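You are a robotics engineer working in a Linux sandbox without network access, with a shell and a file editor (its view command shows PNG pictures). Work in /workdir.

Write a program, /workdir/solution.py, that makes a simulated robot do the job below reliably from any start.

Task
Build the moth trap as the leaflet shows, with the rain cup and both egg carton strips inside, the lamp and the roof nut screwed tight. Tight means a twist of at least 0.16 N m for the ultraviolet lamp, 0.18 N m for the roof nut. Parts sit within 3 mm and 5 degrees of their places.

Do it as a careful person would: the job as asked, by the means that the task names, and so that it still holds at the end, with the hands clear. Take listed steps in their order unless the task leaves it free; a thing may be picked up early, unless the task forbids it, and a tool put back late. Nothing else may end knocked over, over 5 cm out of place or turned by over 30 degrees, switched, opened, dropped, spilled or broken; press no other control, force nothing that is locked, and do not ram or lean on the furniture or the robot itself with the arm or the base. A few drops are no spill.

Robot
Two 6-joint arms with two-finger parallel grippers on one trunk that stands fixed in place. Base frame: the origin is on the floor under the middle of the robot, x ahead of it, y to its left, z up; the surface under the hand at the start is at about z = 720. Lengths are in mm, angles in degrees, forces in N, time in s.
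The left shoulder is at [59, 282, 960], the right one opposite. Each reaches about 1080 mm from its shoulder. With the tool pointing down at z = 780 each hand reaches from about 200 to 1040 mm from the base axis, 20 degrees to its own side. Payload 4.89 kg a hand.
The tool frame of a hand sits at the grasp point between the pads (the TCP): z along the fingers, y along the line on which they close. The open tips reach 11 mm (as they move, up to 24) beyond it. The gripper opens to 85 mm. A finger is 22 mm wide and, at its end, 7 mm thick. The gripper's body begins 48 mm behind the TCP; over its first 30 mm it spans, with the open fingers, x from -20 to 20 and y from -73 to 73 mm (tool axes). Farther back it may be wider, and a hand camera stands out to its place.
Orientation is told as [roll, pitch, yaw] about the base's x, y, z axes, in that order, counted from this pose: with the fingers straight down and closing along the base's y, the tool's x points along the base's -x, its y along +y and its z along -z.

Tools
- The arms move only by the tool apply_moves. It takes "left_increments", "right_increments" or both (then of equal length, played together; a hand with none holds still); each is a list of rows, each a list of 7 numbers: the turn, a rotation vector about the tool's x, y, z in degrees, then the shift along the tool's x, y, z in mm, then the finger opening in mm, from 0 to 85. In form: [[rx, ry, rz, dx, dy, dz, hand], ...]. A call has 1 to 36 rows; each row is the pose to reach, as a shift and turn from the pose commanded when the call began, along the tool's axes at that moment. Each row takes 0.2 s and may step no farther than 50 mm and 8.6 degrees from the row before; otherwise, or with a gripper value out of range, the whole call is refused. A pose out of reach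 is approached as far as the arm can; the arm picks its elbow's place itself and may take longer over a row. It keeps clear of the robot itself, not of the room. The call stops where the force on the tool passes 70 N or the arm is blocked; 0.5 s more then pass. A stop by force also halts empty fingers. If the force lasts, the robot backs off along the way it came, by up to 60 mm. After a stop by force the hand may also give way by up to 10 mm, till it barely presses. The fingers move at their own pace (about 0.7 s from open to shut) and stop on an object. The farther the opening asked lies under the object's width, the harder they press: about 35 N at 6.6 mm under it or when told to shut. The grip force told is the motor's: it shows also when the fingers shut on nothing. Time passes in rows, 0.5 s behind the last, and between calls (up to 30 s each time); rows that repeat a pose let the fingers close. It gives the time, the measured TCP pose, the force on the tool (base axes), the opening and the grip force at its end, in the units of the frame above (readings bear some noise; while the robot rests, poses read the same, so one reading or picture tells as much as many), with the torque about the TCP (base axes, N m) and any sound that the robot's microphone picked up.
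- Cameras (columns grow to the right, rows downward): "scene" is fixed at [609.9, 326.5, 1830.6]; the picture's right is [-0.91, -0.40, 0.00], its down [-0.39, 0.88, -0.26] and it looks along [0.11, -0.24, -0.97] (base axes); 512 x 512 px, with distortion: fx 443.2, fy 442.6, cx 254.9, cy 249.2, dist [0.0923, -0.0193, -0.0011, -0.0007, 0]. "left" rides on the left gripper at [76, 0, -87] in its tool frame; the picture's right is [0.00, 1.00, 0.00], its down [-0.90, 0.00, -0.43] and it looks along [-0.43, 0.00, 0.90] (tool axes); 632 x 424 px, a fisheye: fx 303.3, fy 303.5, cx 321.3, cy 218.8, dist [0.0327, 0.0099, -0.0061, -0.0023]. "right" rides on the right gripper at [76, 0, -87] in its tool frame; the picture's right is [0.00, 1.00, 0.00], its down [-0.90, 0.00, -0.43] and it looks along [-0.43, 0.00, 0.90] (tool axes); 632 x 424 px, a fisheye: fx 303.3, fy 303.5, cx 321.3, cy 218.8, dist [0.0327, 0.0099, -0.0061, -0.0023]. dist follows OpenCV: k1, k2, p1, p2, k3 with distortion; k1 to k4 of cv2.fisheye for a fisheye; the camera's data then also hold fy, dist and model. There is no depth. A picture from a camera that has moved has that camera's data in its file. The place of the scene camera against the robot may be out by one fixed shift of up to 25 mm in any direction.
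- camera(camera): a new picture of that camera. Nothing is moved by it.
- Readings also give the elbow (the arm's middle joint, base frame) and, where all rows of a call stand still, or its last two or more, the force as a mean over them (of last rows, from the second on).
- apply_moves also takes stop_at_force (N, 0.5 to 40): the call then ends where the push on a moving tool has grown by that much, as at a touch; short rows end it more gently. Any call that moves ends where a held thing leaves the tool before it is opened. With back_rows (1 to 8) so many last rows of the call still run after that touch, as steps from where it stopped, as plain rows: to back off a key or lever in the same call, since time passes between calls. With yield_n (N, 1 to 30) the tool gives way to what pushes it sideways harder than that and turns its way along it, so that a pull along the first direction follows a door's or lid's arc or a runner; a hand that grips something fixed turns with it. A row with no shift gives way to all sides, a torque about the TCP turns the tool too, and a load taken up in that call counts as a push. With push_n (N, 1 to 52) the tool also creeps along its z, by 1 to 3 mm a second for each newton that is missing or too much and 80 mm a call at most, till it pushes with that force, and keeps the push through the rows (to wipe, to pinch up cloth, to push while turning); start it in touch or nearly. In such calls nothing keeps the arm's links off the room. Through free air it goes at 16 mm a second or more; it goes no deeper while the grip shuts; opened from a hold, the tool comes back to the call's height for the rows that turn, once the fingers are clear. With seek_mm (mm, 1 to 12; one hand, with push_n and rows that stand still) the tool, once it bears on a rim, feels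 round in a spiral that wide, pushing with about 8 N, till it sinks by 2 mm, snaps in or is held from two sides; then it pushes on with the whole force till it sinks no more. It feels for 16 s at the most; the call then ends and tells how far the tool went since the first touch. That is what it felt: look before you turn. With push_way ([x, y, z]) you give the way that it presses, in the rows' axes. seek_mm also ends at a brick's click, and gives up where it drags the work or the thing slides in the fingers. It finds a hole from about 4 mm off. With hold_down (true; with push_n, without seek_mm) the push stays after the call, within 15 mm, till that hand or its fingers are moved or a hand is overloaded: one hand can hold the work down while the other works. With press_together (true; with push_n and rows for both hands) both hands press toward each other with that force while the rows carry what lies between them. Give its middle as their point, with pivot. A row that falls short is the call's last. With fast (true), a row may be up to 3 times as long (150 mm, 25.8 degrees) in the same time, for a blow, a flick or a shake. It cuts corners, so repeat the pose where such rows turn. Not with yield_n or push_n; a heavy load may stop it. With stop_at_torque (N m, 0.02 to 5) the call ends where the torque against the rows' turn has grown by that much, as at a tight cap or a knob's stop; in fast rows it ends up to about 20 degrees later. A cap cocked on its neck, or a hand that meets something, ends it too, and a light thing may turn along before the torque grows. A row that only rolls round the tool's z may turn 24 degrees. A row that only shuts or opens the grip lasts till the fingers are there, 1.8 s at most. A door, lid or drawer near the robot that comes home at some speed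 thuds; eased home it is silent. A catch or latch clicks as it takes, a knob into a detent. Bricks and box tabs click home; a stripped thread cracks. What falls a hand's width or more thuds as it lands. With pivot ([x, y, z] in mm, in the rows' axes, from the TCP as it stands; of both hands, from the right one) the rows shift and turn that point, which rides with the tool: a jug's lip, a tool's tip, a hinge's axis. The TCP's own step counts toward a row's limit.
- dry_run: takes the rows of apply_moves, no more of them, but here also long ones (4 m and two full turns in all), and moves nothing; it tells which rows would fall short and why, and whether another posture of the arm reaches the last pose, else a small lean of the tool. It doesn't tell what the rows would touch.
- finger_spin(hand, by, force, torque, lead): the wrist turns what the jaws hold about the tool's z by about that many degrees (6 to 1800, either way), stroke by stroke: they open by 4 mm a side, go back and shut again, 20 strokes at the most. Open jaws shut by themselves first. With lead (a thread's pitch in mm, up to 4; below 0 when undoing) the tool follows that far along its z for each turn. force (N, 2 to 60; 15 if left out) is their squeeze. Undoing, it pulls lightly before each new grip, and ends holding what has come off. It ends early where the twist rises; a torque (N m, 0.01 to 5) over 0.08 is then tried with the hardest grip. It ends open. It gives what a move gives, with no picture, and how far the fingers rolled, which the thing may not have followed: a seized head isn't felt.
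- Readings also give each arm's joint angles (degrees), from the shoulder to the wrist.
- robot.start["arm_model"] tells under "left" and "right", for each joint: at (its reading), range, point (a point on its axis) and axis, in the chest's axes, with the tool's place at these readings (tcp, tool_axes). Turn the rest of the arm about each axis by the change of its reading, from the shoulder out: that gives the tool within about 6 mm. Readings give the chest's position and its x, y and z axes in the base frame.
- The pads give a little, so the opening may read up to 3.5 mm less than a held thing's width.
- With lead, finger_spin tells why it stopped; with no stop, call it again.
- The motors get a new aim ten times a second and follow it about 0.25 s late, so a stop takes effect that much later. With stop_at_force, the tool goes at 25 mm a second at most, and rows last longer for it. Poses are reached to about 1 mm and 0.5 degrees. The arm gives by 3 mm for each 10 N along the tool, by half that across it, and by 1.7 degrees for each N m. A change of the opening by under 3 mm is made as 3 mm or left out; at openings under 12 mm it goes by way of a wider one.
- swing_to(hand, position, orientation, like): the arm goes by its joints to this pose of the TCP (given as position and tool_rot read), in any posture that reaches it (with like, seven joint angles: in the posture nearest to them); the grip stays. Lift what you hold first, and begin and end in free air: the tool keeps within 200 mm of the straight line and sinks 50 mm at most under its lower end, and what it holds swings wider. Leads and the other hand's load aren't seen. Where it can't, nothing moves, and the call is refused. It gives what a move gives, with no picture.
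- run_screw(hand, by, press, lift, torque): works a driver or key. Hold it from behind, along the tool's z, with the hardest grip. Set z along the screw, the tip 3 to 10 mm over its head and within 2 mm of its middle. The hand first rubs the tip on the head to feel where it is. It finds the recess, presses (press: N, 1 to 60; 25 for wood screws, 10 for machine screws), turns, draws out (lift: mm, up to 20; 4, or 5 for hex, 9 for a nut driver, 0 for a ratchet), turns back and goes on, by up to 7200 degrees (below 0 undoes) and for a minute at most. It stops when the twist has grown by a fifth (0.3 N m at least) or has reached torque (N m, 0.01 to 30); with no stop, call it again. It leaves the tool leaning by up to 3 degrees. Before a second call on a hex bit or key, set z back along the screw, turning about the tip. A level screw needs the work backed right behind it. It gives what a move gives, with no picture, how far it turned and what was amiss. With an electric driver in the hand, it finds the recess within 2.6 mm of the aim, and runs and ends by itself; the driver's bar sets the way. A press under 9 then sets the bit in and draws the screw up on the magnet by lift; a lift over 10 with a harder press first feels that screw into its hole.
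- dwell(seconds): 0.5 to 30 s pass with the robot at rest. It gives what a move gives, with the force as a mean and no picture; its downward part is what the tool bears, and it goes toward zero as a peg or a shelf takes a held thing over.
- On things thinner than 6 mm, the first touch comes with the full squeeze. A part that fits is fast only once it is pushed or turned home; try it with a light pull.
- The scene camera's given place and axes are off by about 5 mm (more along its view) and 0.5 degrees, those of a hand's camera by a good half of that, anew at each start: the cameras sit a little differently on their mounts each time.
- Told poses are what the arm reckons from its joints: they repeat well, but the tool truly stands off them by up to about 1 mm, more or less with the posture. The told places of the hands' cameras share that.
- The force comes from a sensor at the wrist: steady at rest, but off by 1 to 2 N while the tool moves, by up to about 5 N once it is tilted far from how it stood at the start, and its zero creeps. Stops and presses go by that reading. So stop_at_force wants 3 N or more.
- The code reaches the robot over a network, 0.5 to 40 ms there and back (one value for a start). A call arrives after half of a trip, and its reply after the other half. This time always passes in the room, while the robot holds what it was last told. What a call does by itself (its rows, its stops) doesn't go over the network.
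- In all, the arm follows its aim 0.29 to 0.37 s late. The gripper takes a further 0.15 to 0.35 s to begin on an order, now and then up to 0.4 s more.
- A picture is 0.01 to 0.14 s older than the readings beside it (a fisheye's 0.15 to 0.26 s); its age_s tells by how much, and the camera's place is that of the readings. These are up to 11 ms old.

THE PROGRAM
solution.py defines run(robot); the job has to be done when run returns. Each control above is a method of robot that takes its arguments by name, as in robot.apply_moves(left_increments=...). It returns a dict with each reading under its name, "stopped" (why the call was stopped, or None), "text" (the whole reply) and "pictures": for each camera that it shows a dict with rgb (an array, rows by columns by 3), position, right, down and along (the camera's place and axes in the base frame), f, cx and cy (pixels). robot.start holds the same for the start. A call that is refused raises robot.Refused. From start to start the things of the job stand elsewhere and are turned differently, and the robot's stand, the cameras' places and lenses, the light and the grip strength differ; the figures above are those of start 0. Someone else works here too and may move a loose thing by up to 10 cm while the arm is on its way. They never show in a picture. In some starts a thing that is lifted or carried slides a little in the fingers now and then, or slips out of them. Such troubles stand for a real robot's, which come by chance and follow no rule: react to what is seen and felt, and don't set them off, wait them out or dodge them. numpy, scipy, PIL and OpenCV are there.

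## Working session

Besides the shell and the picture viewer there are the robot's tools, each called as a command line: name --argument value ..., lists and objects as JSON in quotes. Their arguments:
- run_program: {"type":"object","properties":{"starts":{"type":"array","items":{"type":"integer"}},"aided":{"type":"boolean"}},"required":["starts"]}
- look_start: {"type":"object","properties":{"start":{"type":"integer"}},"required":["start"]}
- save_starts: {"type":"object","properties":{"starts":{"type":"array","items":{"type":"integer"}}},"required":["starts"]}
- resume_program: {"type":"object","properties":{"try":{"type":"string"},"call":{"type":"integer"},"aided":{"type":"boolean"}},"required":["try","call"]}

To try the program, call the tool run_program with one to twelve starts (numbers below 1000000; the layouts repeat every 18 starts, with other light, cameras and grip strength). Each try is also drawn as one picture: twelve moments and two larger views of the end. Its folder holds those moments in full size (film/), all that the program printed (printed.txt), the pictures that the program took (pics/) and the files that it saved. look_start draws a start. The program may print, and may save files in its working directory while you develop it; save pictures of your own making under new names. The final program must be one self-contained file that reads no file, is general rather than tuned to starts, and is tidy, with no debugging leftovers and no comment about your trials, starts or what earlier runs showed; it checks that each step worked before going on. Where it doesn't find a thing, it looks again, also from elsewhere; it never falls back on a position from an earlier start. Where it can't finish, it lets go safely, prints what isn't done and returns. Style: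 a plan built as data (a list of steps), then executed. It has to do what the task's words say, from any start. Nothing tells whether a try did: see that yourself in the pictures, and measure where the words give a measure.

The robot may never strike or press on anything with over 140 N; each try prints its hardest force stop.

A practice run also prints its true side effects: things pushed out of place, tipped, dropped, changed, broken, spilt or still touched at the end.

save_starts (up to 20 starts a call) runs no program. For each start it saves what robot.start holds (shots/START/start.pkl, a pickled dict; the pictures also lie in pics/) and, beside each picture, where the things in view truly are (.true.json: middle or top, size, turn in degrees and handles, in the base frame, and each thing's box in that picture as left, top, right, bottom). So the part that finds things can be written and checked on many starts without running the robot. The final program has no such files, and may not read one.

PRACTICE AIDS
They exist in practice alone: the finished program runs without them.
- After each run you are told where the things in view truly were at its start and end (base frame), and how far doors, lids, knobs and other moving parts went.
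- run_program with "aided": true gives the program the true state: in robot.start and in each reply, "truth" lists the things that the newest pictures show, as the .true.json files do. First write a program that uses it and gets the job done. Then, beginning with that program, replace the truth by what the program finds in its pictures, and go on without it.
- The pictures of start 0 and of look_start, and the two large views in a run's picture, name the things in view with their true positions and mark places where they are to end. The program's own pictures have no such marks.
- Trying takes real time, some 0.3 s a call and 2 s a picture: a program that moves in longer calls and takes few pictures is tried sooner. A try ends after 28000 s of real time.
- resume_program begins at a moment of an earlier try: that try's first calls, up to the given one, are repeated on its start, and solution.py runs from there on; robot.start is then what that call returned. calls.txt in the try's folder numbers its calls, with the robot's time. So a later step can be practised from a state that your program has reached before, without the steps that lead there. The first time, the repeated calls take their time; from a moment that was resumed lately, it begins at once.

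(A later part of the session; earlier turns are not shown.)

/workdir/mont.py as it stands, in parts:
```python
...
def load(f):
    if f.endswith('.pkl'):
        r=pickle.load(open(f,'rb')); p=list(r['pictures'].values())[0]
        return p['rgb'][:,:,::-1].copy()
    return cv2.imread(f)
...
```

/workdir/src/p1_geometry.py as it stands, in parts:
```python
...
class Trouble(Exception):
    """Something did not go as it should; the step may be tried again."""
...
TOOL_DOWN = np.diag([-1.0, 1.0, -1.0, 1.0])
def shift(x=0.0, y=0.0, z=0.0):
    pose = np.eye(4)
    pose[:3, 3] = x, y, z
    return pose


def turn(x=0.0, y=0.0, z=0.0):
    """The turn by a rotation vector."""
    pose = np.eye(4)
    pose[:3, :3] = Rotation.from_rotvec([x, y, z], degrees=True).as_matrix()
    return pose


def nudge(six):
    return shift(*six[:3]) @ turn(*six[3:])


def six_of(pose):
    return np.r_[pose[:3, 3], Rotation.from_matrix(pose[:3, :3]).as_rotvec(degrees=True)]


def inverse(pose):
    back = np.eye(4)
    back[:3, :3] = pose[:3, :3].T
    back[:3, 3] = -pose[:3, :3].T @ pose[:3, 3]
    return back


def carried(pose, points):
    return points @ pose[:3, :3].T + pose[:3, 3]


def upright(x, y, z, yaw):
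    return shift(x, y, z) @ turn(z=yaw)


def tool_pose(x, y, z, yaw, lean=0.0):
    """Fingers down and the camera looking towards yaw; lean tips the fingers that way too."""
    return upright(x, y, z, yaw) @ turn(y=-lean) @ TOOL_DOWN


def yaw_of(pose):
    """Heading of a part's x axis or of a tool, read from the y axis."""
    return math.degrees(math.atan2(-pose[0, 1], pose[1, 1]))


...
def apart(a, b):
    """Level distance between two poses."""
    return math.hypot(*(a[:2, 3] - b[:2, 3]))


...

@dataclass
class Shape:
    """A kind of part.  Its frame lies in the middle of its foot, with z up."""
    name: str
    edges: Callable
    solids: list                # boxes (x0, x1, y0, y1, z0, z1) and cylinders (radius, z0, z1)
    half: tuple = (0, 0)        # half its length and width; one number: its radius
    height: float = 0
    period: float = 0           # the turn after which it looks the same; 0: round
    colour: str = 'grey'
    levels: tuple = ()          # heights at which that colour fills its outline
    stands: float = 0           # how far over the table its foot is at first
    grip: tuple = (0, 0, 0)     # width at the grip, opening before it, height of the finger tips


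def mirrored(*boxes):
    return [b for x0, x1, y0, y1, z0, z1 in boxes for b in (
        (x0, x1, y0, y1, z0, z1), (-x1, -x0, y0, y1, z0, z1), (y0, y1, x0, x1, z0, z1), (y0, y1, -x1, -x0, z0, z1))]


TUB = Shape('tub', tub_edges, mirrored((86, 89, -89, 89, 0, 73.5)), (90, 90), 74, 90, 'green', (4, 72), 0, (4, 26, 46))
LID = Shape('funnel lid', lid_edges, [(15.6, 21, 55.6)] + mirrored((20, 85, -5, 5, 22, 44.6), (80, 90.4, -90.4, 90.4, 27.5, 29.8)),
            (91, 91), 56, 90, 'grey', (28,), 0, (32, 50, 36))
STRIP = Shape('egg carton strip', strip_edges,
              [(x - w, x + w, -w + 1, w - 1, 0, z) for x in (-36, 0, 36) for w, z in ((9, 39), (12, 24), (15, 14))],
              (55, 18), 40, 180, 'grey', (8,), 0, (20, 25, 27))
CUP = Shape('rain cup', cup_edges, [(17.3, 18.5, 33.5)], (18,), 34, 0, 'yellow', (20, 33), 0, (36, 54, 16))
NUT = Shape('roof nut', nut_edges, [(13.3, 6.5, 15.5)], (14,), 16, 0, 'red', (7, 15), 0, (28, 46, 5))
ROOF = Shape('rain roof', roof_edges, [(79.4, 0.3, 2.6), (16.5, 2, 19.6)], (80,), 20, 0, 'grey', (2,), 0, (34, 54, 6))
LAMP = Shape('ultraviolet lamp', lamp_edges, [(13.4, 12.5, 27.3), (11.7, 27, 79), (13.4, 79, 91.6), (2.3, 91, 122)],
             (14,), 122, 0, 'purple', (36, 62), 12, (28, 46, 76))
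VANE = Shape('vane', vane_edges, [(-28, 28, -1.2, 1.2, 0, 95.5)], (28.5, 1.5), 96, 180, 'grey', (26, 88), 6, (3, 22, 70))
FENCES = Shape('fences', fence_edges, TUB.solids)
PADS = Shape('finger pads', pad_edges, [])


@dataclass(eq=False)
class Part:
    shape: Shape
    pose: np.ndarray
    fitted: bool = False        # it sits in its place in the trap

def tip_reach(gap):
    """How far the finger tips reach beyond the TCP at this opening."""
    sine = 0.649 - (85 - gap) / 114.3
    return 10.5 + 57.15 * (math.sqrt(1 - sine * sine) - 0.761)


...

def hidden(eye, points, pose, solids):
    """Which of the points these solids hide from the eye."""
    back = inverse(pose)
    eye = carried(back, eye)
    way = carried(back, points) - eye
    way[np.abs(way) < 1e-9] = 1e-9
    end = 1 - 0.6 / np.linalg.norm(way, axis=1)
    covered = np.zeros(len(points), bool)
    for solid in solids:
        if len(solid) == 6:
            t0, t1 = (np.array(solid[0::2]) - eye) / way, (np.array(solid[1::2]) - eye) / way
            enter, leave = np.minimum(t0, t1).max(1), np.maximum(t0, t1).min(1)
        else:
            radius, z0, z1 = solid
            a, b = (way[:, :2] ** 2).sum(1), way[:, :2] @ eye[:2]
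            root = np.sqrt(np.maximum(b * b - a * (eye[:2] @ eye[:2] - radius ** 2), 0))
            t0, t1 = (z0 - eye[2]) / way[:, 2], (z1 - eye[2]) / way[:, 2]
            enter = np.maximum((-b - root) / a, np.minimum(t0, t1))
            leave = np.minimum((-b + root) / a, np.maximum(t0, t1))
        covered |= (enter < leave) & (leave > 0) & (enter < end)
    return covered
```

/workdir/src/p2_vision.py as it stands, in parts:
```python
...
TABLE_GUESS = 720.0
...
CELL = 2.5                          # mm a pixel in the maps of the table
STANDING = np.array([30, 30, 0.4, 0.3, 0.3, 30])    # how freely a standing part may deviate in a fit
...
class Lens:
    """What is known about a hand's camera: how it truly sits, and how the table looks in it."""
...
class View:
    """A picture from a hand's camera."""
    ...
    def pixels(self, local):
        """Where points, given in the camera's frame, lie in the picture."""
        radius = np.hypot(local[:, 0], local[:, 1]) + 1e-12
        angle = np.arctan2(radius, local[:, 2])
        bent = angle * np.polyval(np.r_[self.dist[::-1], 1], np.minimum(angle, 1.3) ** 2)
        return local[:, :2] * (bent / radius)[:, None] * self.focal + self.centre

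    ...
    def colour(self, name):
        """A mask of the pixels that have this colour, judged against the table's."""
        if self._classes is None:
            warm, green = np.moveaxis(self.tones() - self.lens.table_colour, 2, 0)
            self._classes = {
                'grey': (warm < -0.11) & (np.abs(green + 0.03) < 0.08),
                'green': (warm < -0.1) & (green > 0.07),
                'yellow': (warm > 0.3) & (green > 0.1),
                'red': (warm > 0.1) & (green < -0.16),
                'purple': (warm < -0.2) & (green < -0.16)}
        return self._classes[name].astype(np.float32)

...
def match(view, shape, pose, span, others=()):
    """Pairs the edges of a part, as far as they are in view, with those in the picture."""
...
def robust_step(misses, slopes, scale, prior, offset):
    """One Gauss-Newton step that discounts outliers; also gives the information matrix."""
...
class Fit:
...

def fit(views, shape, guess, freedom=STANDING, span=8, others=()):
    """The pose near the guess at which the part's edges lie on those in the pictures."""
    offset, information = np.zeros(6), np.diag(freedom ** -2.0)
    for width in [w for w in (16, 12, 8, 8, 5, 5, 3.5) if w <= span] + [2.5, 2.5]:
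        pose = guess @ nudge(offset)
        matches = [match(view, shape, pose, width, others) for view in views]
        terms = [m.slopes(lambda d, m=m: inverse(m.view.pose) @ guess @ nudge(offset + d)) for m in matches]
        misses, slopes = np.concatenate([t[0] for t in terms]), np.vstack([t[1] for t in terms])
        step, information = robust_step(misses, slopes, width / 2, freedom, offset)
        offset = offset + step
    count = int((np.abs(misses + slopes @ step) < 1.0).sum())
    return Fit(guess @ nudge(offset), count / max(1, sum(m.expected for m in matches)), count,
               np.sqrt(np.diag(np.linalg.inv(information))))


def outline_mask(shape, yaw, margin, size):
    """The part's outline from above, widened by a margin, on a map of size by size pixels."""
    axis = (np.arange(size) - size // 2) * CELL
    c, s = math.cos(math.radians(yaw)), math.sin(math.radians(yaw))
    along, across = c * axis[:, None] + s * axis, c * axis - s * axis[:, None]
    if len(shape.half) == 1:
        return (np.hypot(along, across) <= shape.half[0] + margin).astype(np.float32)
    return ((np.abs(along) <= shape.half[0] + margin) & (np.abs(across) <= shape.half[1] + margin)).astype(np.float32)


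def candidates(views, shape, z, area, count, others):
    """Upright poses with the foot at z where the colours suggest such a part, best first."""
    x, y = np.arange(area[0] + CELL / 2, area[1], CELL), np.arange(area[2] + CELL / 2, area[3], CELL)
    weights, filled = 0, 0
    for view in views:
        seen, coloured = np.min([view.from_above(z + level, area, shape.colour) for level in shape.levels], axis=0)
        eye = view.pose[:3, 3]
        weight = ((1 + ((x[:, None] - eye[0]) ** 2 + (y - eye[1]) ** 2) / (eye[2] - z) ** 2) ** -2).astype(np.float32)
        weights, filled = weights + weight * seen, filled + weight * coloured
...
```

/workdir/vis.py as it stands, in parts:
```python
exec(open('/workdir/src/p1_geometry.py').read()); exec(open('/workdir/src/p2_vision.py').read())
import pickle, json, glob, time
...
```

View /workdir/v/m.png

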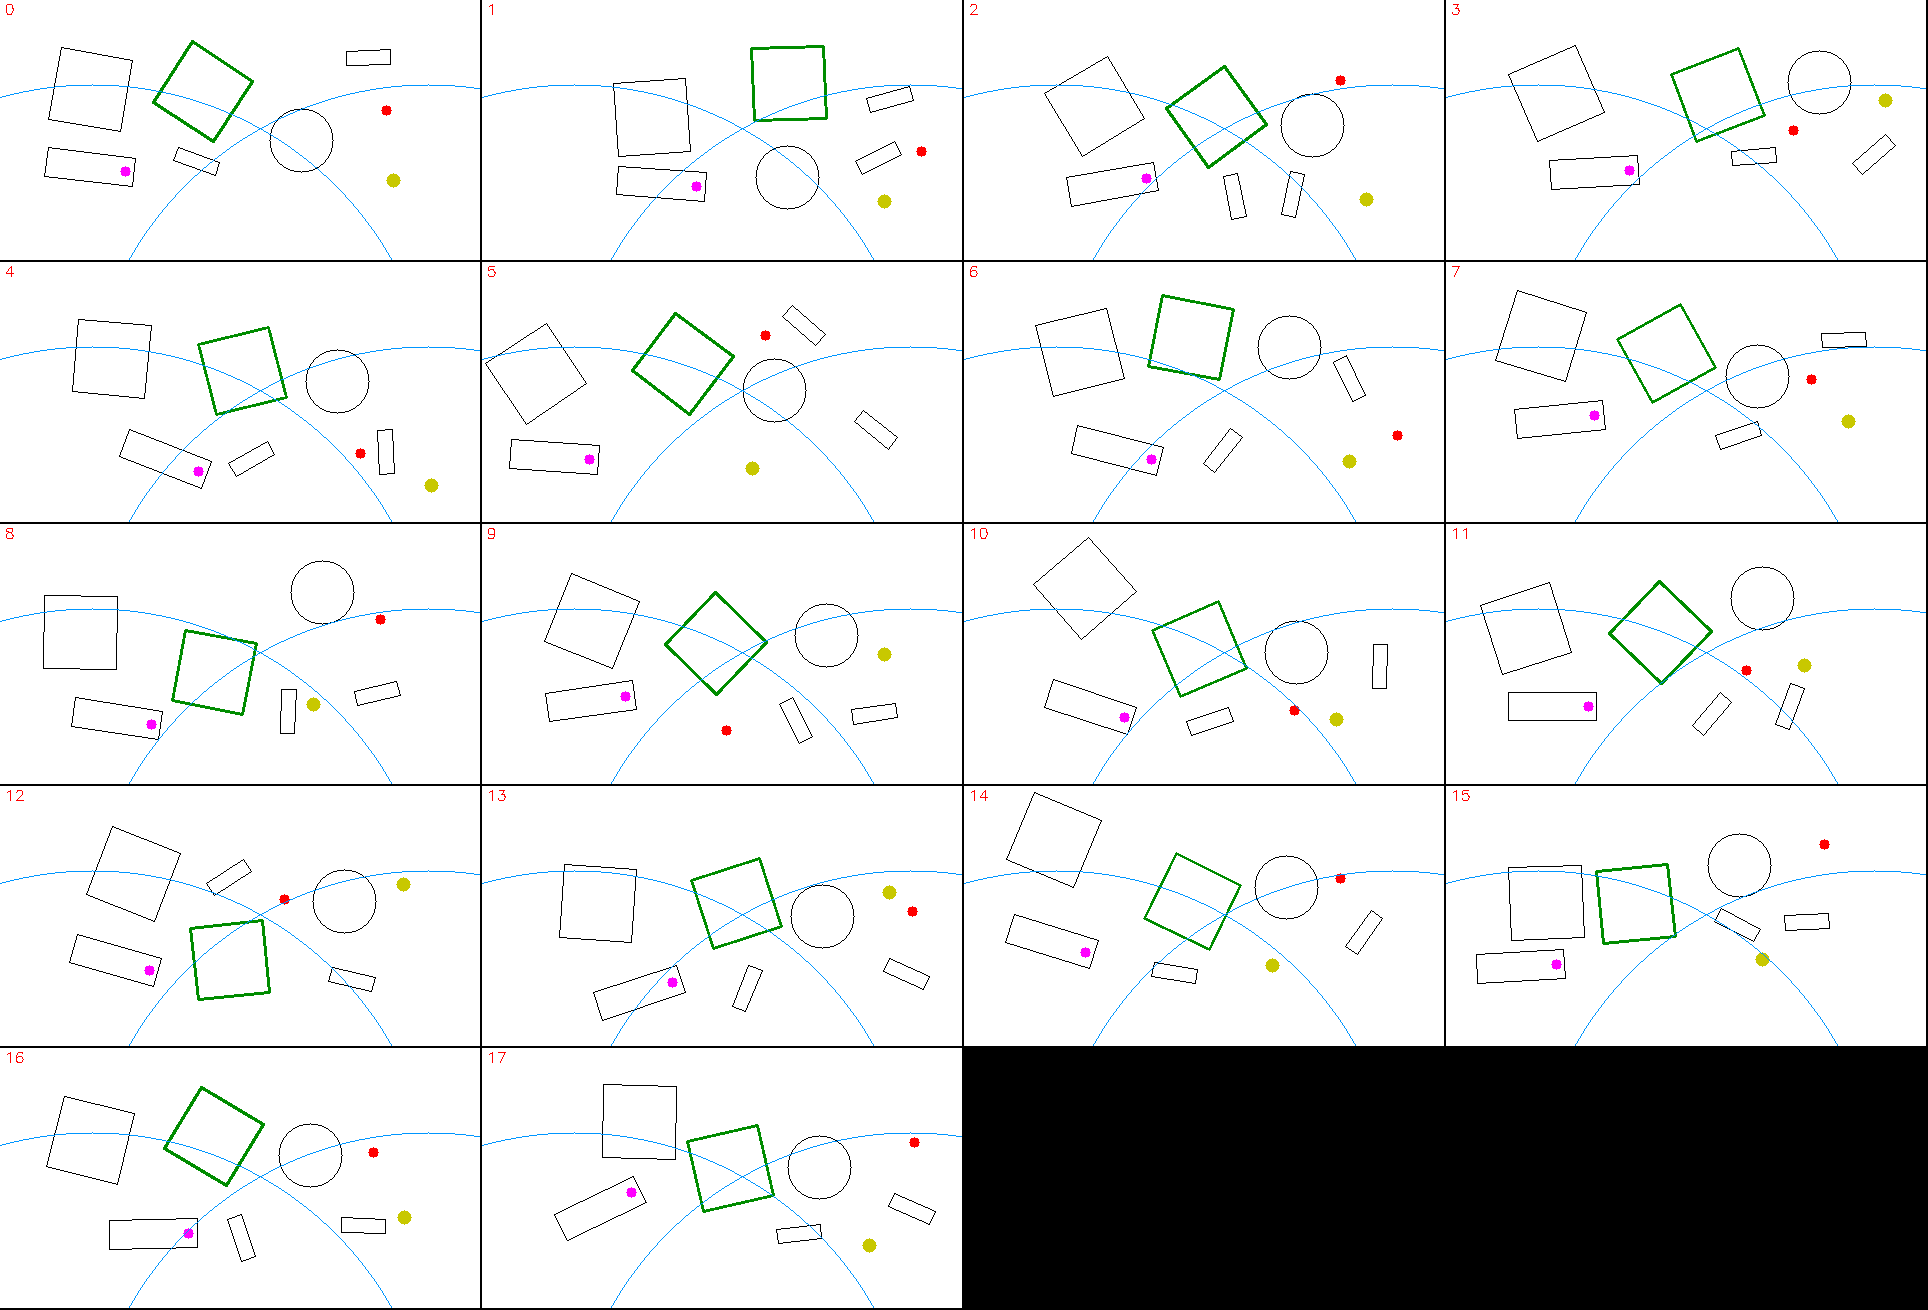

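```bash
cd /workdir && python - <<'E'
g=open('src/p1_geometry.py').read()
a=g.index("@dataclass\nclass Shape:"); b=g.index("def tip_reach")
g=g[:a]+'''@dataclass
class Grip:
    """How a kind of part is held."""
    width: float                # of the part between the pads
    opening: float              # of the fingers before and after
    squeeze: float              # how far under the width they are sent
    tips: float                 # height of the finger tips on the part
    yaws: tuple = tuple(range(0, 360, 15))
    offsets: tuple = (0,)       # of the fingers from the part's middle, along the line on which they close


@dataclass(eq=False)
class Shape:
    """A kind of part.  Its frame lies in the middle of its foot, with z up."""
    name: str
    edges: Optional[Callable]
    solids: list                # boxes (x0, x1, y0, y1, z0, z1) and cylinders (radius, z0, z1)
    half: tuple = (0, 0)        # half its length and width; one number: its radius
    height: float = 0
    period: float = 0           # the turn after which it looks the same; 0: round
    colour: str = 'grey'
    levels: tuple = ()          # heights at which that colour fills its outline
    stands: float = 0           # how far over the table its foot is at first
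    grip: Optional[Grip] = None


def mirrored(*boxes):
    return [b for x0, x1, y0, y1, z0, z1 in boxes for b in (
        (x0, x1, y0, y1, z0, z1), (-x1, -x0, y0, y1, z0, z1), (y0, y1, x0, x1, z0, z1), (y0, y1, -x1, -x0, z0, z1))]


TUB = Shape('tub', tub_edges, mirrored((86, 89, -89, 89, 0, 73.5)), (90, 90), 74, 90, 'green', (4, 72), 0,
            Grip(4, 26, 4, 46, (0, 90, 180, 270), (-88, 88)))
LID = Shape('funnel lid', lid_edges,
            [(15.6, 21, 55.6)] + mirrored((20, 85, -5, 5, 22, 44.6), (80, 90.4, -90.4, 90.4, 27.5, 29.8)),
            (91, 91), 56, 90, 'grey', (28,), 0, Grip(32, 52, 8, 46))
STRIP = Shape('egg carton strip', strip_edges,
              [(x - w, x + w, -w + 1, w - 1, 0, z) for x in (-36, 0, 36) for w, z in ((9, 39), (12, 24), (15, 14))],
              (55, 18), 40, 180, 'grey', (8,), 0, Grip(20, 27, 3, 27, (90, 270)))
CUP = Shape('rain cup', cup_edges, [(17.3, 18.5, 33.5)], (18,), 34, 0, 'yellow', (20, 33), 0, Grip(36, 54, 3, 16))
NUT = Shape('roof nut', nut_edges, [(13.3, 6.5, 15.5)], (14,), 16, 0, 'red', (7, 15), 0, Grip(28, 46, 6, 4))
ROOF = Shape('rain roof', roof_edges, [(79.4, 0.3, 2.6), (16.5, 2, 19.6)], (80,), 20, 0, 'grey', (2,), 0,
             Grip(34, 54, 7, 5))
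LAMP = Shape('ultraviolet lamp', lamp_edges, [(13.4, 12.5, 27.3), (11.7, 27, 79), (13.4, 79, 91.6), (2.3, 91, 122)],
             (14,), 122, 0, 'purple', (36, 62), 12, Grip(28, 46, 6, 77))
VANE = Shape('vane', vane_edges, [(-28, 28, -1.2, 1.2, 0, 95.5)], (28.5, 1.5), 96, 180, 'grey', (26, 88), 6,
             Grip(3, 22, 3, 66, (0, 180)))
RACK = Shape('vane rack', None, [(-109, 109, -35, 35, 0, 23)], (110, 36), 24)
FENCES = Shape('fences', fence_edges, TUB.solids)
PADS = Shape('finger pads', pad_edges, [])


@dataclass(eq=False)
class Part:
    shape: Shape
    pose: np.ndarray
    fitted: bool = False        # it sits in its place in the trap

    @property
    def top(self):
        return self.pose[2, 3] + self.shape.height


def level_distance(half, points):
    """How far points lie outside a rectangle or circle about the origin; below 0 inside."""
    if len(half) == 1:
        return np.hypot(points[..., 0], points[..., 1]) - half[0]
    beyond = np.abs(points[..., :2]) - half
    return np.linalg.norm(np.maximum(beyond, 0), axis=-1) + np.minimum(beyond.max(-1), 0)


def lattice(*spans, spacing):
    axes = [np.linspace(low, high, 1 + math.ceil((high - low) / spacing)) for low, high in spans]
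    return np.stack(np.meshgrid(*axes, indexing='ij'), -1).reshape(-1, len(spans))


def footprint(shape, pose):
    """Points that cover the patch of table under a part."""
    length, width = shape.half[0], shape.half[-1]
    points = lattice((-length, length), (-width, width), (0, 0), spacing=12)
    if len(shape.half) == 1:
        points *= (length / np.maximum(np.linalg.norm(points, axis=1), length))[:, None]
    return carried(pose, points)


def room_around(points, parts):
    """The least level distance by which points that come down from above miss these parts."""
    room = 100.0
    for part in parts:
        local = carried(inverse(part.pose), points)
        for solid in part.shape.solids:
            low = local[local[:, 2] < solid[-1] + 4]
            if len(low):
                span = np.reshape(solid[:4], (2, 2)) if len(solid) == 6 else np.array([[-solid[0], solid[0]]])
                room = min(room, level_distance(np.diff(span)[:, 0] / 2, low[:, :2] - span.mean(1)).min())
    return room


'''+g[b:]
g=g.replace('''def hidden(eye''','''def gripper_points(gap):
    """Points on the undersides of fingers, knuckles, body and camera, in the tool frame."""
    half, tip = gap / 2, tip_reach(gap)
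    fingers = np.vstack([lattice((-11, 11), (half, half + 8), (tip, tip), spacing=6),
                         lattice((-11, 11), (half + 14, half + 14), (-10, -10), spacing=8),
                         lattice((-20, 20), (half, half + 32), (-20, -20), spacing=10)])
    return np.vstack([fingers, fingers * [1, -1, 1], lattice((-20, 20), (-73, 73), (-48, -48), spacing=14),
                      lattice((-48, 104), (-46, 46), (-66, -66), spacing=14)])


def hidden(eye''')
open('src/p1_geometry.py','w').write(g)

v=open('src/p2_vision.py').read()
v=v.replace("""            self._classes = {
""","""            self._classes = {
                'wood': (np.abs(warm) < 0.14) & (np.abs(green) < 0.06),
""")
a=v.index("def fit("); b=v.index("def outline_mask")
v=v[:a]+'''def fit(views, shape, guess, freedom=STANDING, span=8, others=(), about=None):
    """The pose near the guess at which the part's edges lie on those in the pictures.
    The freedom is told in the part's frame, or else in the frame given as about."""
    about = guess if about is None else about
    local = inverse(about) @ guess
    offset, information = np.zeros(6), np.diag(freedom ** -2.0)
    for width in [w for w in (24, 16, 12, 8, 8, 5, 5, 3.5) if w <= span] + [2.5, 2.5]:
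        matches = [match(view, shape, about @ nudge(offset) @ local, width, others) for view in views]
        terms = [m.slopes(lambda d, m=m: inverse(m.view.pose) @ about @ nudge(offset + d) @ local) for m in matches]
        misses, slopes = np.concatenate([t[0] for t in terms]), np.vstack([t[1] for t in terms])
        step, information = robust_step(misses, slopes, width / 2, freedom, offset)
        offset = offset + step
    count = int((np.abs(misses + slopes @ step) < 1.0).sum())
    return Fit(about @ nudge(offset) @ local, count / max(1, sum(m.expected for m in matches)), count,
               np.sqrt(np.diag(np.linalg.inv(information))))


'''+v[b:]
a=v.index("def outline_mask"); b=v.index("def candidates")
v=v[:a]+'''def outline_mask(shape, yaw, margin, size):
    """The part's outline from above, widened by a margin, on a map of size by size pixels."""
    x, y = (np.indices((size, size)) - size // 2) * CELL
    return (level_distance(shape.half, np.dstack([x, y]) @ turn(z=yaw)[:2, :2]) <= margin).astype(np.float32)


'''+v[b:]
open('src/p2_vision.py','w').write(v)
E
cat > src/p3_hand.py <<'E'


# ---------------------------------------------------------------- moving

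MOST_STRETCH, MOST_ROLL = 808, 165  # what is asked at most of an arm's two long links, and of its wrist
MOST_ROWS = 36


class Hand:
    """One arm with its gripper and camera."""

    def __init__(self, robot, side):
        self.robot, self.side = robot, side
        self.sign = 1 if side == 'left' else -1
        self.shoulder = np.array([60.0, 420.0 * self.sign, 960.0])     # on the axis of its first joint
        self.lens = Lens()
        self.load = None            # the part that it holds
        self.grasp = None           # that part's pose in the tool frame
        self.opening = 85.0         # the opening last asked for
        self.read(robot.start)

    def read(self, reply):
        roll, pitch, yaw = reply[self.side + '_tool_rot']
        self.pose = upright(*reply[self.side + '_position'], yaw) @ turn(y=pitch) @ turn(x=roll) @ TOOL_DOWN
        self.gap = reply[self.side + '_finger_gap']
        self.force = np.array(reply[self.side + '_force'])
        self.torque = np.array(reply[self.side + '_torque'])
        self.stopped = reply.get('stopped')
        if self.load:
            self.load.pose = self.pose @ self.grasp

    def call(self, control, **arguments):
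        try:
            reply = getattr(self.robot, control)(**arguments)
        except self.robot.Refused as refusal:
            raise Trouble(f'the robot refused {control}: {refusal}') from refusal
        self.read(reply)
        return reply

    def posture(self, pose):
        """How far the arm is stretched and the wrist is rolled at this pose of the tool."""
        along = pose[:3, 2]
        wrist = pose[:3, 3] - 242 * along - self.shoulder
        heading = math.atan2(wrist[1], wrist[0]) + self.sign * math.asin(min(1, 138 / math.hypot(*wrist[:2])))
        sideways = np.array([-math.sin(heading), math.cos(heading), 0])
        ahead = np.cross(along, sideways)
        ahead /= np.linalg.norm(ahead)
        roll = math.atan2(np.cross(ahead, pose[:3, 0]) @ along, -ahead @ pose[:3, 0])
        return np.linalg.norm(wrist + 138 * self.sign * sideways - 100 * ahead), math.degrees(roll)

    def reaches(self, pose, spare=0):
        stretch, roll = self.posture(pose)
        return stretch <= MOST_STRETCH - spare and abs(roll) <= MOST_ROLL - spare

    def drawn_in(self, pose):
        """The pose, shifted level towards the shoulder as far as the arm needs."""
        way = (self.shoulder - pose[:3, 3]) * [1, 1, 0]
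        for _ in range(100):
            if self.posture(pose)[0] <= MOST_STRETCH:
                break
            pose = shift(*(4 * way / np.linalg.norm(way))) @ pose
        return pose

    def path(self, target, step):
        """Poses on the straight way to the target, turning the way round that the wrist allows."""
        start = self.pose
        swing = yaw_of(target) - yaw_of(start)
        swing += 360 * round((self.posture(target)[1] - self.posture(start)[1] - swing) / 360)
        lean, way = six_of(inverse(start) @ turn(z=-swing) @ target)[3:], target[:3, 3] - start[:3, 3]
        count = max(1, math.ceil(np.linalg.norm(way) / step), math.ceil((abs(swing) + np.linalg.norm(lean)) / 8))
        poses = []
        for share in np.arange(1, count + 1) / count:
            poses.append(turn(z=share * swing) @ start @ turn(*(share * lean)))
            poses[-1][:3, 3] = start[:3, 3] + share * way
        return poses

    def play(self, poses, **options):
        """Runs through the poses in one call."""
        steps = [six_of(inverse(self.pose) @ pose) for pose in poses]
        rows = [[*map(float, step[3:]), *map(float, step[:3]), float(self.opening)] for step in steps]
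        return self.call('apply_moves', **{self.side + '_increments': rows}, **options)

    def move(self, target, step=45.0, **options):
        """Goes straight to the target; tells whether it went all the way."""
        for _ in range(8):
            poses = self.path(target, step)
            self.play((poses + [target])[:MOST_ROWS], **options)
            if self.stopped or len(poses) < MOST_ROWS:
                break
        return not self.stopped

    def go(self, target, step=45.0, **options):
        """Goes straight to the target, which must lie in free air."""
        if not self.move(target, step, **options):
            raise Trouble(f'the {self.side} arm was stopped: {self.stopped}')
        if np.linalg.norm((self.pose - target)[:3, 3]) > 6:
            raise Trouble(f'the {self.side} arm fell short of its aim')

    def rise(self, height, step=30.0):
        self.go(self.drawn_in(shift(z=height) @ self.pose), step)

    def set_opening(self, opening):
        self.opening = opening
        self.play([self.pose] * 2)

    def look(self):
        picture = self.robot.camera(camera=self.side)['pictures'][self.side]
        return View(picture, self.lens, self.pose, self.gap)
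E
cat > src/p4_bench.py <<'E'


# ---------------------------------------------------------------- the bench and what stands on it

KIT = ((TUB, 1), (LID, 1), (ROOF, 1), (CUP, 1), (NUT, 1), (LAMP, 1), (VANE, 4), (STRIP, 2))
# Places to look from, for the left hand (mirrored for the right): x, y, z, yaw, lean.
SURVEY = ((680, 340, 1020, 0, 2), (790, 330, 1000, 85, -8), (790, 330, 1000, -85, 0), (700, 70, 1000, 0, 0))


class Bench:
    """The two hands, and what is known about the parts on the table."""

    def __init__(self, robot):
        self.hands = [Hand(robot, 'left'), Hand(robot, 'right')]
        self.parts = []
        self.table = TABLE_GUESS

    def park(self, hand):
        home = tool_pose(480, 450 * hand.sign, 1020, 0)
        if apart(hand.pose, home) > 20:
            self.travel(hand, home)

    def travel(self, hand, target):
        hand.go(target)

    def survey(self):
        views = []
        for hand in self.hands:
            for x, y, z, yaw, lean in SURVEY:
                self.travel(hand, tool_pose(x, y * hand.sign, z, yaw * hand.sign, lean))
                views.append(hand.look())
            self.park(hand)
        return views
E
cat > dev_hooks.py <<'E'


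# ================================================================ development only
import pickle, time, os, sys
np.set_printoptions(precision=2, suppress=True, linewidth=200)
LOG = open('log.txt', 'w'); CALLS = [0]
def log(*a):
    print(*a, file=LOG); LOG.flush()
_call = Hand.call
def _logged(self, control, **kw):
    CALLS[0] += 1
    short = {k: (f'{len(v)}r {np.round(v[-1], 1).tolist()}' if k.endswith('increments') else v) for k, v in kw.items()}
    r = _call(self, control, **kw)
    std = ('time_s', 'left_', 'right_', 'chest')
    extra = [l for l in r['text'].split('\n') if l and not l.startswith(std) and 'joints allow' not in l]
    log(f'#{CALLS[0]} t{r["time_s"]:.0f} {control[:6]} {short} -> p{self.pose[:3,3]} rot{np.array(r[self.side+"_tool_rot"])} F{self.force} T{self.torque} gap{self.gap} gf{r[self.side+"_finger_force"]}', '; '.join(extra))
    self.reply = {k: v for k, v in r.items() if k != 'pictures'}
    return r
Hand.call = _logged
_vinit = View.__init__
def _view(self, picture, lens, tool, gap):
    _vinit(self, picture, lens, tool, gap); self.picture = picture
View.__init__ = _view
_look = Hand.look
def _looked(self):
    CALLS[0] += 1
    v = _look(self); v.name = f'{CALLS[0]:03d}{self.side[0]}'
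    pickle.dump(dict(picture=v.picture, tool=self.pose, gap=self.gap, side=self.side, error=self.lens.error, mount=self.lens.mount, table_colour=self.lens.table_colour), open(v.name + '.pkl', 'wb'))
    log(f'#{CALLS[0]} look {v.name}')
    return v
Hand.look = _looked
E
cat > body.py <<'E'

def run(robot):
    b = Bench(robot); b.survey()
E
cat > mk.sh <<'E'
#!/bin/bash
cd /workdir; cat src/p*.py dev_hooks.py ${1:-/dev/null} > solution.py; python -m py_compile solution.py
E
chmod +x mk.sh; ./mk.sh body.py
```

```text
(no output)
```

run_program --starts '[0,1,2,3,4,5,6,7,14,15]'

```text
start 0: the program ran to its end; ended at 33 s after 18 calls; force stops 0; side effects: none; picture: runs/007_start0/film.png
truly, at the start (base frame, mm): moth trap tub middle [901.0, 143.0, 757.0], turned 57.0 degrees; egg carton strip middle [726.0, 158.0, 740.0], turned -110.0 degrees; egg carton strip middle [986.0, -271.0, 740.0], turned 92.0 degrees; rain cup middle [678.0, -334.0, 737.0], turned -7.0 degrees; funnel lid middle [906.0, 423.0, 748.0], turned -10.0 degrees; vane middle [722.0, 514.0, 774.0], turned -97.0 degrees; vane middle [718.0, 472.0, 774.0], turned -97.0 degrees; vane middle [713.0, 430.0, 774.0], turned -97.0 degrees; vane middle [708.0, 389.0, 774.0], turned -97.0 degrees; rain roof middle [780.0, -104.0, 730.0], turned -88.0 degrees; ultraviolet lamp middle [702.0, 337.0, 793.0], turned -97.0 degrees; roof nut middle [855.0, -316.0, 728.0], turned 81.0 degrees; vane rack middle [712.0, 424.0, 732.0], turned -97.0 degrees
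truly, at the end (base frame, mm): moth trap tub middle [901.0, 143.0, 757.0], turned 57.0 degrees; egg carton strip middle [726.0, 158.0, 740.0], turned -110.0 degrees; egg carton strip middle [986.0, -271.0, 740.0], turned 92.0 degrees; rain cup middle [678.0, -334.0, 737.0], turned -7.0 degrees; funnel lid middle [906.0, 423.0, 748.0], turned -10.0 degrees; vane middle [722.0, 514.0, 774.0], turned -97.0 degrees; vane middle [718.0, 472.0, 774.0], turned -97.0 degrees; vane middle [713.0, 430.0, 774.0], turned -97.0 degrees; vane middle [708.0, 389.0, 774.0], turned -97.0 degrees; rain roof middle [780.0, -104.0, 730.0], turned -88.0 degrees; ultraviolet lamp middle [702.0, 337.0, 793.0], turned -97.0 degrees; roof nut middle [855.0, -316.0, 728.0], turned 81.0 degrees; vane rack middle [712.0, 424.0, 732.0], turned -97.0 degrees

start 1: the program ran to its end; ended at 33 s after 18 calls; force stops 0; side effects: none; picture: runs/007_start1/film.png
truly, at the start (base frame, mm): moth trap tub middle [921.0, -117.0, 757.0], turned 92.0 degrees; egg carton strip middle [882.0, -370.0, 740.0], turned -74.0 degrees; egg carton strip middle [736.0, -341.0, 740.0], turned 117.0 degrees; rain cup middle [627.0, -355.0, 737.0], turned -87.0 degrees; funnel lid middle [836.0, 225.0, 748.0], turned 94.0 degrees; vane middle [677.0, 291.0, 774.0], turned -94.0 degrees; vane middle [674.0, 249.0, 774.0], turned -94.0 degrees; vane middle [672.0, 208.0, 774.0], turned -94.0 degrees; vane middle [669.0, 166.0, 774.0], turned -94.0 degrees; rain roof middle [686.0, -113.0, 730.0], turned 120.0 degrees; ultraviolet lamp middle [665.0, 114.0, 793.0], turned -94.0 degrees; roof nut middle [752.0, -448.0, 728.0], turned 49.0 degrees; vane rack middle [671.0, 202.0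, 732.0], turned -94.0 degrees
truly, at the end (base frame, mm): moth trap tub middle [921.0, -117.0, 757.0], turned 92.0 degrees; egg carton strip middle [882.0, -370.0, 740.0], turned -74.0 degrees; egg carton strip middle [736.0, -341.0, 740.0], turned 117.0 degrees; rain cup middle [627.0, -355.0, 737.0], turned -87.0 degrees; funnel lid middle [836.0, 225.0, 748.0], turned 94.0 degrees; vane middle [677.0, 291.0, 774.0], turned -94.0 degrees; vane middle [674.0, 249.0, 774.0], turned -94.0 degrees; vane middle [672.0, 208.0, 774.0], turned -94.0 degrees; vane middle [669.0, 166.0, 774.0], turned -94.0 degrees; rain roof middle [686.0, -113.0, 730.0], turned 120.0 degrees; ultraviolet lamp middle [665.0, 114.0, 793.0], turned -94.0 degrees; roof nut middle [752.0, -448.0, 728.0], turned 49.0 degrees; vane rack middle [671.0, 202.0, 732.0], turned -94.0 degrees

start 2: the program ran to its end; ended at 33 s after 18 calls; force stops 0; side effects: none; picture: runs/007_start2/film.png
truly, at the start (base frame, mm): moth trap tub middle [838.0, 19.0, 757.0], turned 126.0 degrees; egg carton strip middle [639.0, -27.0, 740.0], turned 11.0 degrees; egg carton strip middle [643.0, -173.0, 740.0], turned 168.0 degrees; rain cup middle [631.0, -355.0, 737.0], turned -146.0 degrees; funnel lid middle [864.0, 323.0, 748.0], turned 31.0 degrees; vane middle [654.0, 368.0, 774.0], turned -80.0 degrees; vane middle [661.0, 327.0, 774.0], turned -80.0 degrees; vane middle [668.0, 285.0, 774.0], turned -80.0 degrees; vane middle [676.0, 244.0, 774.0], turned -80.0 degrees; rain roof middle [816.0, -221.0, 730.0], turned 179.0 degrees; ultraviolet lamp middle [684.0, 193.0, 793.0], turned -80.0 degrees; roof nut middle [929.0, -291.0, 728.0], turned 171.0 degrees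; vane rack middle [669.0, 279.0, 732.0], turned -80.0 degrees
truly, at the end (base frame, mm): moth trap tub middle [838.0, 19.0, 757.0], turned 126.0 degrees; egg carton strip middle [639.0, -27.0, 740.0], turned 11.0 degrees; egg carton strip middle [643.0, -173.0, 740.0], turned 168.0 degrees; rain cup middle [631.0, -355.0, 737.0], turned -146.0 degrees; funnel lid middle [864.0, 323.0, 748.0], turned 31.0 degrees; vane middle [654.0, 368.0, 774.0], turned -80.0 degrees; vane middle [661.0, 327.0, 774.0], turned -80.0 degrees; vane middle [668.0, 285.0, 774.0], turned -80.0 degrees; vane middle [676.0, 244.0, 774.0], turned -80.0 degrees; rain roof middle [816.0, -221.0, 730.0], turned 179.0 degrees; ultraviolet lamp middle [684.0, 193.0, 793.0], turned -80.0 degrees; roof nut middle [929.0, -291.0, 728.0], turned 171.0 degrees; vane rack middle [669.0, 279.0, 732.0], turned -80.0 degrees

start 3: the program ran to its end; ended at 32 s after 18 calls; force stops 0; side effects: none; picture: runs/007_start3/film.png
truly, at the start (base frame, mm): moth trap tub middle [893.0, -29.0, 757.0], turned 21.0 degrees; egg carton strip middle [738.0, -120.0, 740.0], turned -85.0 degrees; egg carton strip middle [744.0, -420.0, 740.0], turned 132.0 degrees; rain cup middle [880.0, -449.0, 737.0], turned 152.0 degrees; funnel lid middle [896.0, 374.0, 748.0], turned -67.0 degrees; vane middle [694.0, 369.0, 774.0], turned -87.0 degrees; vane middle [696.0, 327.0, 774.0], turned -87.0 degrees; vane middle [698.0, 285.0, 774.0], turned -87.0 degrees; vane middle [701.0, 243.0, 774.0], turned -87.0 degrees; rain roof middle [925.0, -283.0, 730.0], turned -179.0 degrees; ultraviolet lamp middle [704.0, 191.0, 793.0], turned -87.0 degrees; roof nut middle [804.0, -219.0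, 728.0], turned -125.0 degrees; vane rack middle [699.0, 279.0, 732.0], turned -87.0 degrees
truly, at the end (base frame, mm): moth trap tub middle [893.0, -29.0, 757.0], turned 21.0 degrees; egg carton strip middle [738.0, -120.0, 740.0], turned -85.0 degrees; egg carton strip middle [744.0, -420.0, 740.0], turned 132.0 degrees; rain cup middle [880.0, -449.0, 737.0], turned 152.0 degrees; funnel lid middle [896.0, 374.0, 748.0], turned -67.0 degrees; vane middle [694.0, 369.0, 774.0], turned -87.0 degrees; vane middle [696.0, 327.0, 774.0], turned -87.0 degrees; vane middle [698.0, 285.0, 774.0], turned -87.0 degrees; vane middle [701.0, 243.0, 774.0], turned -87.0 degrees; rain roof middle [925.0, -283.0, 730.0], turned -179.0 degrees; ultraviolet lamp middle [704.0, 191.0, 793.0], turned -87.0 degrees; roof nut middle [804.0, -219.0, 728.0], turned -125.0 degrees; vane rack middle [699.0, 279.0, 732.0], turned -87.0 degrees

start 4: the program ran to its end; ended at 33 s after 18 calls; force stops 0; side effects: none; picture: runs/007_start4/film.png
truly, at the start (base frame, mm): moth trap tub middle [858.0, 44.0, 757.0], turned -76.0 degrees; egg carton strip middle [638.0, 21.0, 740.0], turned 120.0 degrees; egg carton strip middle [655.0, -315.0, 740.0], turned -177.0 degrees; rain cup middle [571.0, -429.0, 737.0], turned 153.0 degrees; funnel lid middle [888.0, 371.0, 748.0], turned 85.0 degrees; vane middle [669.0, 321.0, 774.0], turned -111.0 degrees; vane middle [654.0, 281.0, 774.0], turned -111.0 degrees; vane middle [639.0, 242.0, 774.0], turned -111.0 degrees; vane middle [624.0, 203.0, 774.0], turned -111.0 degrees; rain roof middle [832.0, -194.0, 730.0], turned 160.0 degrees; ultraviolet lamp middle [606.0, 154.0, 793.0], turned -111.0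 degrees; roof nut middle [651.0, -250.0, 728.0], turned 139.0 degrees; vane rack middle [637.0, 236.0, 732.0], turned -111.0 degrees
truly, at the end (base frame, mm): moth trap tub middle [858.0, 44.0, 757.0], turned -76.0 degrees; egg carton strip middle [638.0, 21.0, 740.0], turned 120.0 degrees; egg carton strip middle [655.0, -315.0, 740.0], turned -177.0 degrees; rain cup middle [571.0, -429.0, 737.0], turned 153.0 degrees; funnel lid middle [888.0, 371.0, 748.0], turned 85.0 degrees; vane middle [669.0, 321.0, 774.0], turned -111.0 degrees; vane middle [654.0, 281.0, 774.0], turned -111.0 degrees; vane middle [639.0, 242.0, 774.0], turned -111.0 degrees; vane middle [624.0, 203.0, 774.0], turned -111.0 degrees; rain roof middle [832.0, -194.0, 730.0], turned 160.0 degrees; ultraviolet lamp middle [606.0, 154.0, 793.0], turned -111.0 degrees; roof nut middle [651.0, -250.0, 728.0], turned 139.0 degrees; vane rack middle [637.0, 236.0, 732.0], turned -111.0 degrees

start 5: the program ran to its end; ended at 33 s after 18 calls; force stops 0; side effects: none; picture: runs/007_start5/film.png
truly, at the start (base frame, mm): moth trap tub middle [876.0, 148.0, 757.0], turned -127.0 degrees; egg carton strip middle [972.0, -155.0, 740.0], turned 49.0 degrees; egg carton strip middle [711.0, -335.0, 740.0], turned 51.0 degrees; rain cup middle [614.0, -25.0, 737.0], turned 68.0 degrees; funnel lid middle [851.0, 514.0, 748.0], turned -56.0 degrees; vane middle [650.0, 558.0, 774.0], turned -94.0 degrees; vane middle [647.0, 516.0, 774.0], turned -94.0 degrees; vane middle [643.0, 475.0, 774.0], turned -94.0 degrees; vane middle [640.0, 433.0, 774.0], turned -94.0 degrees; rain roof middle [810.0, -80.0, 730.0], turned -90.0 degrees; ultraviolet lamp middle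 [636.0, 381.0, 793.0], turned -94.0 degrees; roof nut middle [946.0, -58.0, 728.0], turned 112.0 degrees; vane rack middle [643.0, 469.0, 732.0], turned -94.0 degrees
truly, at the end (base frame, mm): moth trap tub middle [876.0, 148.0, 757.0], turned -127.0 degrees; egg carton strip middle [972.0, -155.0, 740.0], turned 49.0 degrees; egg carton strip middle [711.0, -335.0, 740.0], turned 51.0 degrees; rain cup middle [614.0, -25.0, 737.0], turned 68.0 degrees; funnel lid middle [851.0, 514.0, 748.0], turned -56.0 degrees; vane middle [650.0, 558.0, 774.0], turned -94.0 degrees; vane middle [647.0, 516.0, 774.0], turned -94.0 degrees; vane middle [643.0, 475.0, 774.0], turned -94.0 degrees; vane middle [640.0, 433.0, 774.0], turned -94.0 degrees; rain roof middle [810.0, -80.0, 730.0], turned -90.0 degrees; ultraviolet lamp middle [636.0, 381.0, 793.0], turned -94.0 degrees; roof nut middle [946.0, -58.0, 728.0], turned 112.0 degrees; vane rack middle [643.0, 469.0, 732.0], turned -94.0 degrees

start 6: the program ran to its end; ended at 32 s after 18 calls; force stops 0; side effects: none; picture: runs/007_start6/film.png
truly, at the start (base frame, mm): moth trap tub middle [941.0, 82.0, 757.0], turned 169.0 degrees; egg carton strip middle [659.0, 3.0, 740.0], turned 142.0 degrees; egg carton strip middle [838.0, -313.0, 740.0], turned -154.0 degrees; rain cup middle [632.0, -314.0, 737.0], turned -72.0 degrees; funnel lid middle [904.0, 360.0, 748.0], turned -76.0 degrees; vane middle [681.0, 355.0, 774.0], turned -104.0 degrees; vane middle [671.0, 314.0, 774.0], turned -104.0 degrees; vane middle [660.0, 273.0, 774.0], turned -104.0 degrees; vane middle [650.0, 232.0, 774.0], turned -104.0 degrees; rain roof middle [916.0, -164.0, 730.0], turned -11.0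 degrees; ultraviolet lamp middle [637.0, 182.0, 793.0], turned -104.0 degrees; roof nut middle [697.0, -433.0, 728.0], turned 18.0 degrees; vane rack middle [659.0, 267.0, 732.0], turned -104.0 degrees
truly, at the end (base frame, mm): moth trap tub middle [941.0, 82.0, 757.0], turned 169.0 degrees; egg carton strip middle [659.0, 3.0, 740.0], turned 142.0 degrees; egg carton strip middle [838.0, -313.0, 740.0], turned -154.0 degrees; rain cup middle [632.0, -314.0, 737.0], turned -72.0 degrees; funnel lid middle [904.0, 360.0, 748.0], turned -76.0 degrees; vane middle [681.0, 355.0, 774.0], turned -104.0 degrees; vane middle [671.0, 314.0, 774.0], turned -104.0 degrees; vane middle [660.0, 273.0, 774.0], turned -104.0 degrees; vane middle [650.0, 232.0, 774.0], turned -104.0 degrees; rain roof middle [916.0, -164.0, 730.0], turned -11.0 degrees; ultraviolet lamp middle [637.0, 182.0, 793.0], turned -104.0 degrees; roof nut middle [697.0, -433.0, 728.0], turned 18.0 degrees; vane rack middle [659.0, 267.0, 732.0], turned -104.0 degrees

start 7: the program ran to its end; ended at 33 s after 18 calls; force stops 0; side effects: none; picture: runs/007_start7/film.png
truly, at the start (base frame, mm): moth trap tub middle [901.0, 98.0, 757.0], turned -151.0 degrees; egg carton strip middle [935.0, -345.0, 740.0], turned -88.0 degrees; egg carton strip middle [696.0, -82.0, 740.0], turned 109.0 degrees; rain cup middle [732.0, -357.0, 737.0], turned 0.0 degrees; funnel lid middle [944.0, 412.0, 748.0], turned 73.0 degrees; vane middle [726.0, 455.0, 774.0], turned -84.0 degrees; vane middle [730.0, 413.0, 774.0], turned -84.0 degrees; vane middle [735.0, 371.0, 774.0], turned -84.0 degrees; vane middle [740.0, 330.0, 774.0], turned -84.0 degrees; rain roof middle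 [845.0, -129.0, 730.0], turned -89.0 degrees; ultraviolet lamp middle [746.0, 278.0, 793.0], turned -84.0 degrees; roof nut middle [837.0, -263.0, 728.0], turned 13.0 degrees; vane rack middle [736.0, 365.0, 732.0], turned -84.0 degrees
truly, at the end (base frame, mm): moth trap tub middle [901.0, 98.0, 757.0], turned -151.0 degrees; egg carton strip middle [935.0, -345.0, 740.0], turned -88.0 degrees; egg carton strip middle [696.0, -82.0, 740.0], turned 109.0 degrees; rain cup middle [732.0, -357.0, 737.0], turned 0.0 degrees; funnel lid middle [944.0, 412.0, 748.0], turned 73.0 degrees; vane middle [726.0, 455.0, 774.0], turned -84.0 degrees; vane middle [730.0, 413.0, 774.0], turned -84.0 degrees; vane middle [735.0, 371.0, 774.0], turned -84.0 degrees; vane middle [740.0, 330.0, 774.0], turned -84.0 degrees; rain roof middle [845.0, -129.0, 730.0], turned -89.0 degrees; ultraviolet lamp middle [746.0, 278.0, 793.0], turned -84.0 degrees; roof nut middle [837.0, -263.0, 728.0], turned 13.0 degrees; vane rack middle [736.0, 365.0, 732.0], turned -84.0 degrees

start 14: the program ran to its end; ended at 33 s after 18 calls; force stops 0; side effects: none; picture: runs/007_start14/film.png
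truly, at the start (base frame, mm): moth trap tub middle [841.0, 78.0, 757.0], turned 154.0 degrees; egg carton strip middle [663.0, 123.0, 740.0], turned -99.0 degrees; egg carton strip middle [764.0, -351.0, 740.0], turned 145.0 degrees; rain cup middle [681.0, -121.0, 737.0], turned 144.0 degrees; funnel lid middle [995.0, 425.0, 748.0], turned -113.0 degrees; vane middle [768.0, 516.0, 774.0], turned -107.0 degrees; vane middle [756.0, 476.0, 774.0], turned -107.0 degrees; vane middle [743.0, 436.0, 774.0], turned -107.0 degrees; vane middle [730.0, 396.0, 774.0], turned -107.0 degrees; rain roof middle [876.0, -156.0, 730.0], turned -104.0 degrees; ultraviolet lamp middle [715.0, 346.0, 793.0], turned -107.0 degrees; roof nut middle [899.0, -292.0, 728.0], turned 163.0 degrees; vane rack middle [741.0, 430.0, 732.0], turned -107.0 degrees
truly, at the end (base frame, mm): moth trap tub middle [841.0, 78.0, 757.0], turned 154.0 degrees; egg carton strip middle [663.0, 123.0, 740.0], turned -99.0 degrees; egg carton strip middle [764.0, -351.0, 740.0], turned 145.0 degrees; rain cup middle [681.0, -121.0, 737.0], turned 144.0 degrees; funnel lid middle [995.0, 425.0, 748.0], turned -113.0 degrees; vane middle [768.0, 516.0, 774.0], turned -107.0 degrees; vane middle [756.0, 476.0, 774.0], turned -107.0 degrees; vane middle [743.0, 436.0, 774.0], turned -107.0 degrees; vane middle [730.0, 396.0, 774.0], turned -107.0 degrees; rain roof middle [876.0, -156.0, 730.0], turned -104.0 degrees; ultraviolet lamp middle [715.0, 346.0, 793.0], turned -107.0 degrees; roof nut middle [899.0, -292.0, 728.0], turned 163.0 degrees; vane rack middle [741.0, 430.0, 732.0], turned -107.0 degrees

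start 15: the program ran to its end; ended at 32 s after 18 calls; force stops 0; side effects: none; picture: runs/007_start15/film.png
truly, at the start (base frame, mm): moth trap tub middle [835.0, 176.0, 757.0], turned 96.0 degrees; egg carton strip middle [782.0, -79.0, 740.0], turned 62.0 degrees; egg carton strip middle [790.0, -253.0, 740.0], turned 93.0 degrees; rain cup middle [697.0, -140.0, 737.0], turned 91.0 degrees; funnel lid middle [838.0, 399.0, 748.0], turned -178.0 degrees; vane middle [674.0, 553.0, 774.0], turned -87.0 degrees; vane middle [676.0, 511.0, 774.0], turned -87.0 degrees; vane middle [679.0, 469.0, 774.0], turned -87.0 degrees; vane middle [681.0, 427.0, 774.0], turned -87.0 degrees; rain roof middle [932.0, -83.0, 730.0], turned 174.0 degrees; ultraviolet lamp middle [684.0, 375.0, 793.0], turned -87.0 degrees; roof nut middle [983.0, -296.0, 728.0], turned 13.0 degrees; vane rack middle [679.0, 463.0, 732.0], turned -87.0 degrees
truly, at the end (base frame, mm): moth trap tub middle [835.0, 176.0, 757.0], turned 96.0 degrees; egg carton strip middle [782.0, -79.0, 740.0], turned 62.0 degrees; egg carton strip middle [790.0, -253.0, 740.0], turned 93.0 degrees; rain cup middle [697.0, -140.0, 737.0], turned 91.0 degrees; funnel lid middle [838.0, 399.0, 748.0], turned -178.0 degrees; vane middle [674.0, 553.0, 774.0], turned -87.0 degrees; vane middle [676.0, 511.0, 774.0], turned -87.0 degrees; vane middle [679.0, 469.0, 774.0], turned -87.0 degrees; vane middle [681.0, 427.0, 774.0], turned -87.0 degrees; rain roof middle [932.0, -83.0, 730.0], turned 174.0 degrees; ultraviolet lamp middle [684.0, 375.0, 793.0], turned -87.0 degrees; roof nut middle [983.0, -296.0, 728.0], turned 13.0 degrees; vane rack middle [679.0, 463.0, 732.0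], turned -87.0 degrees
```

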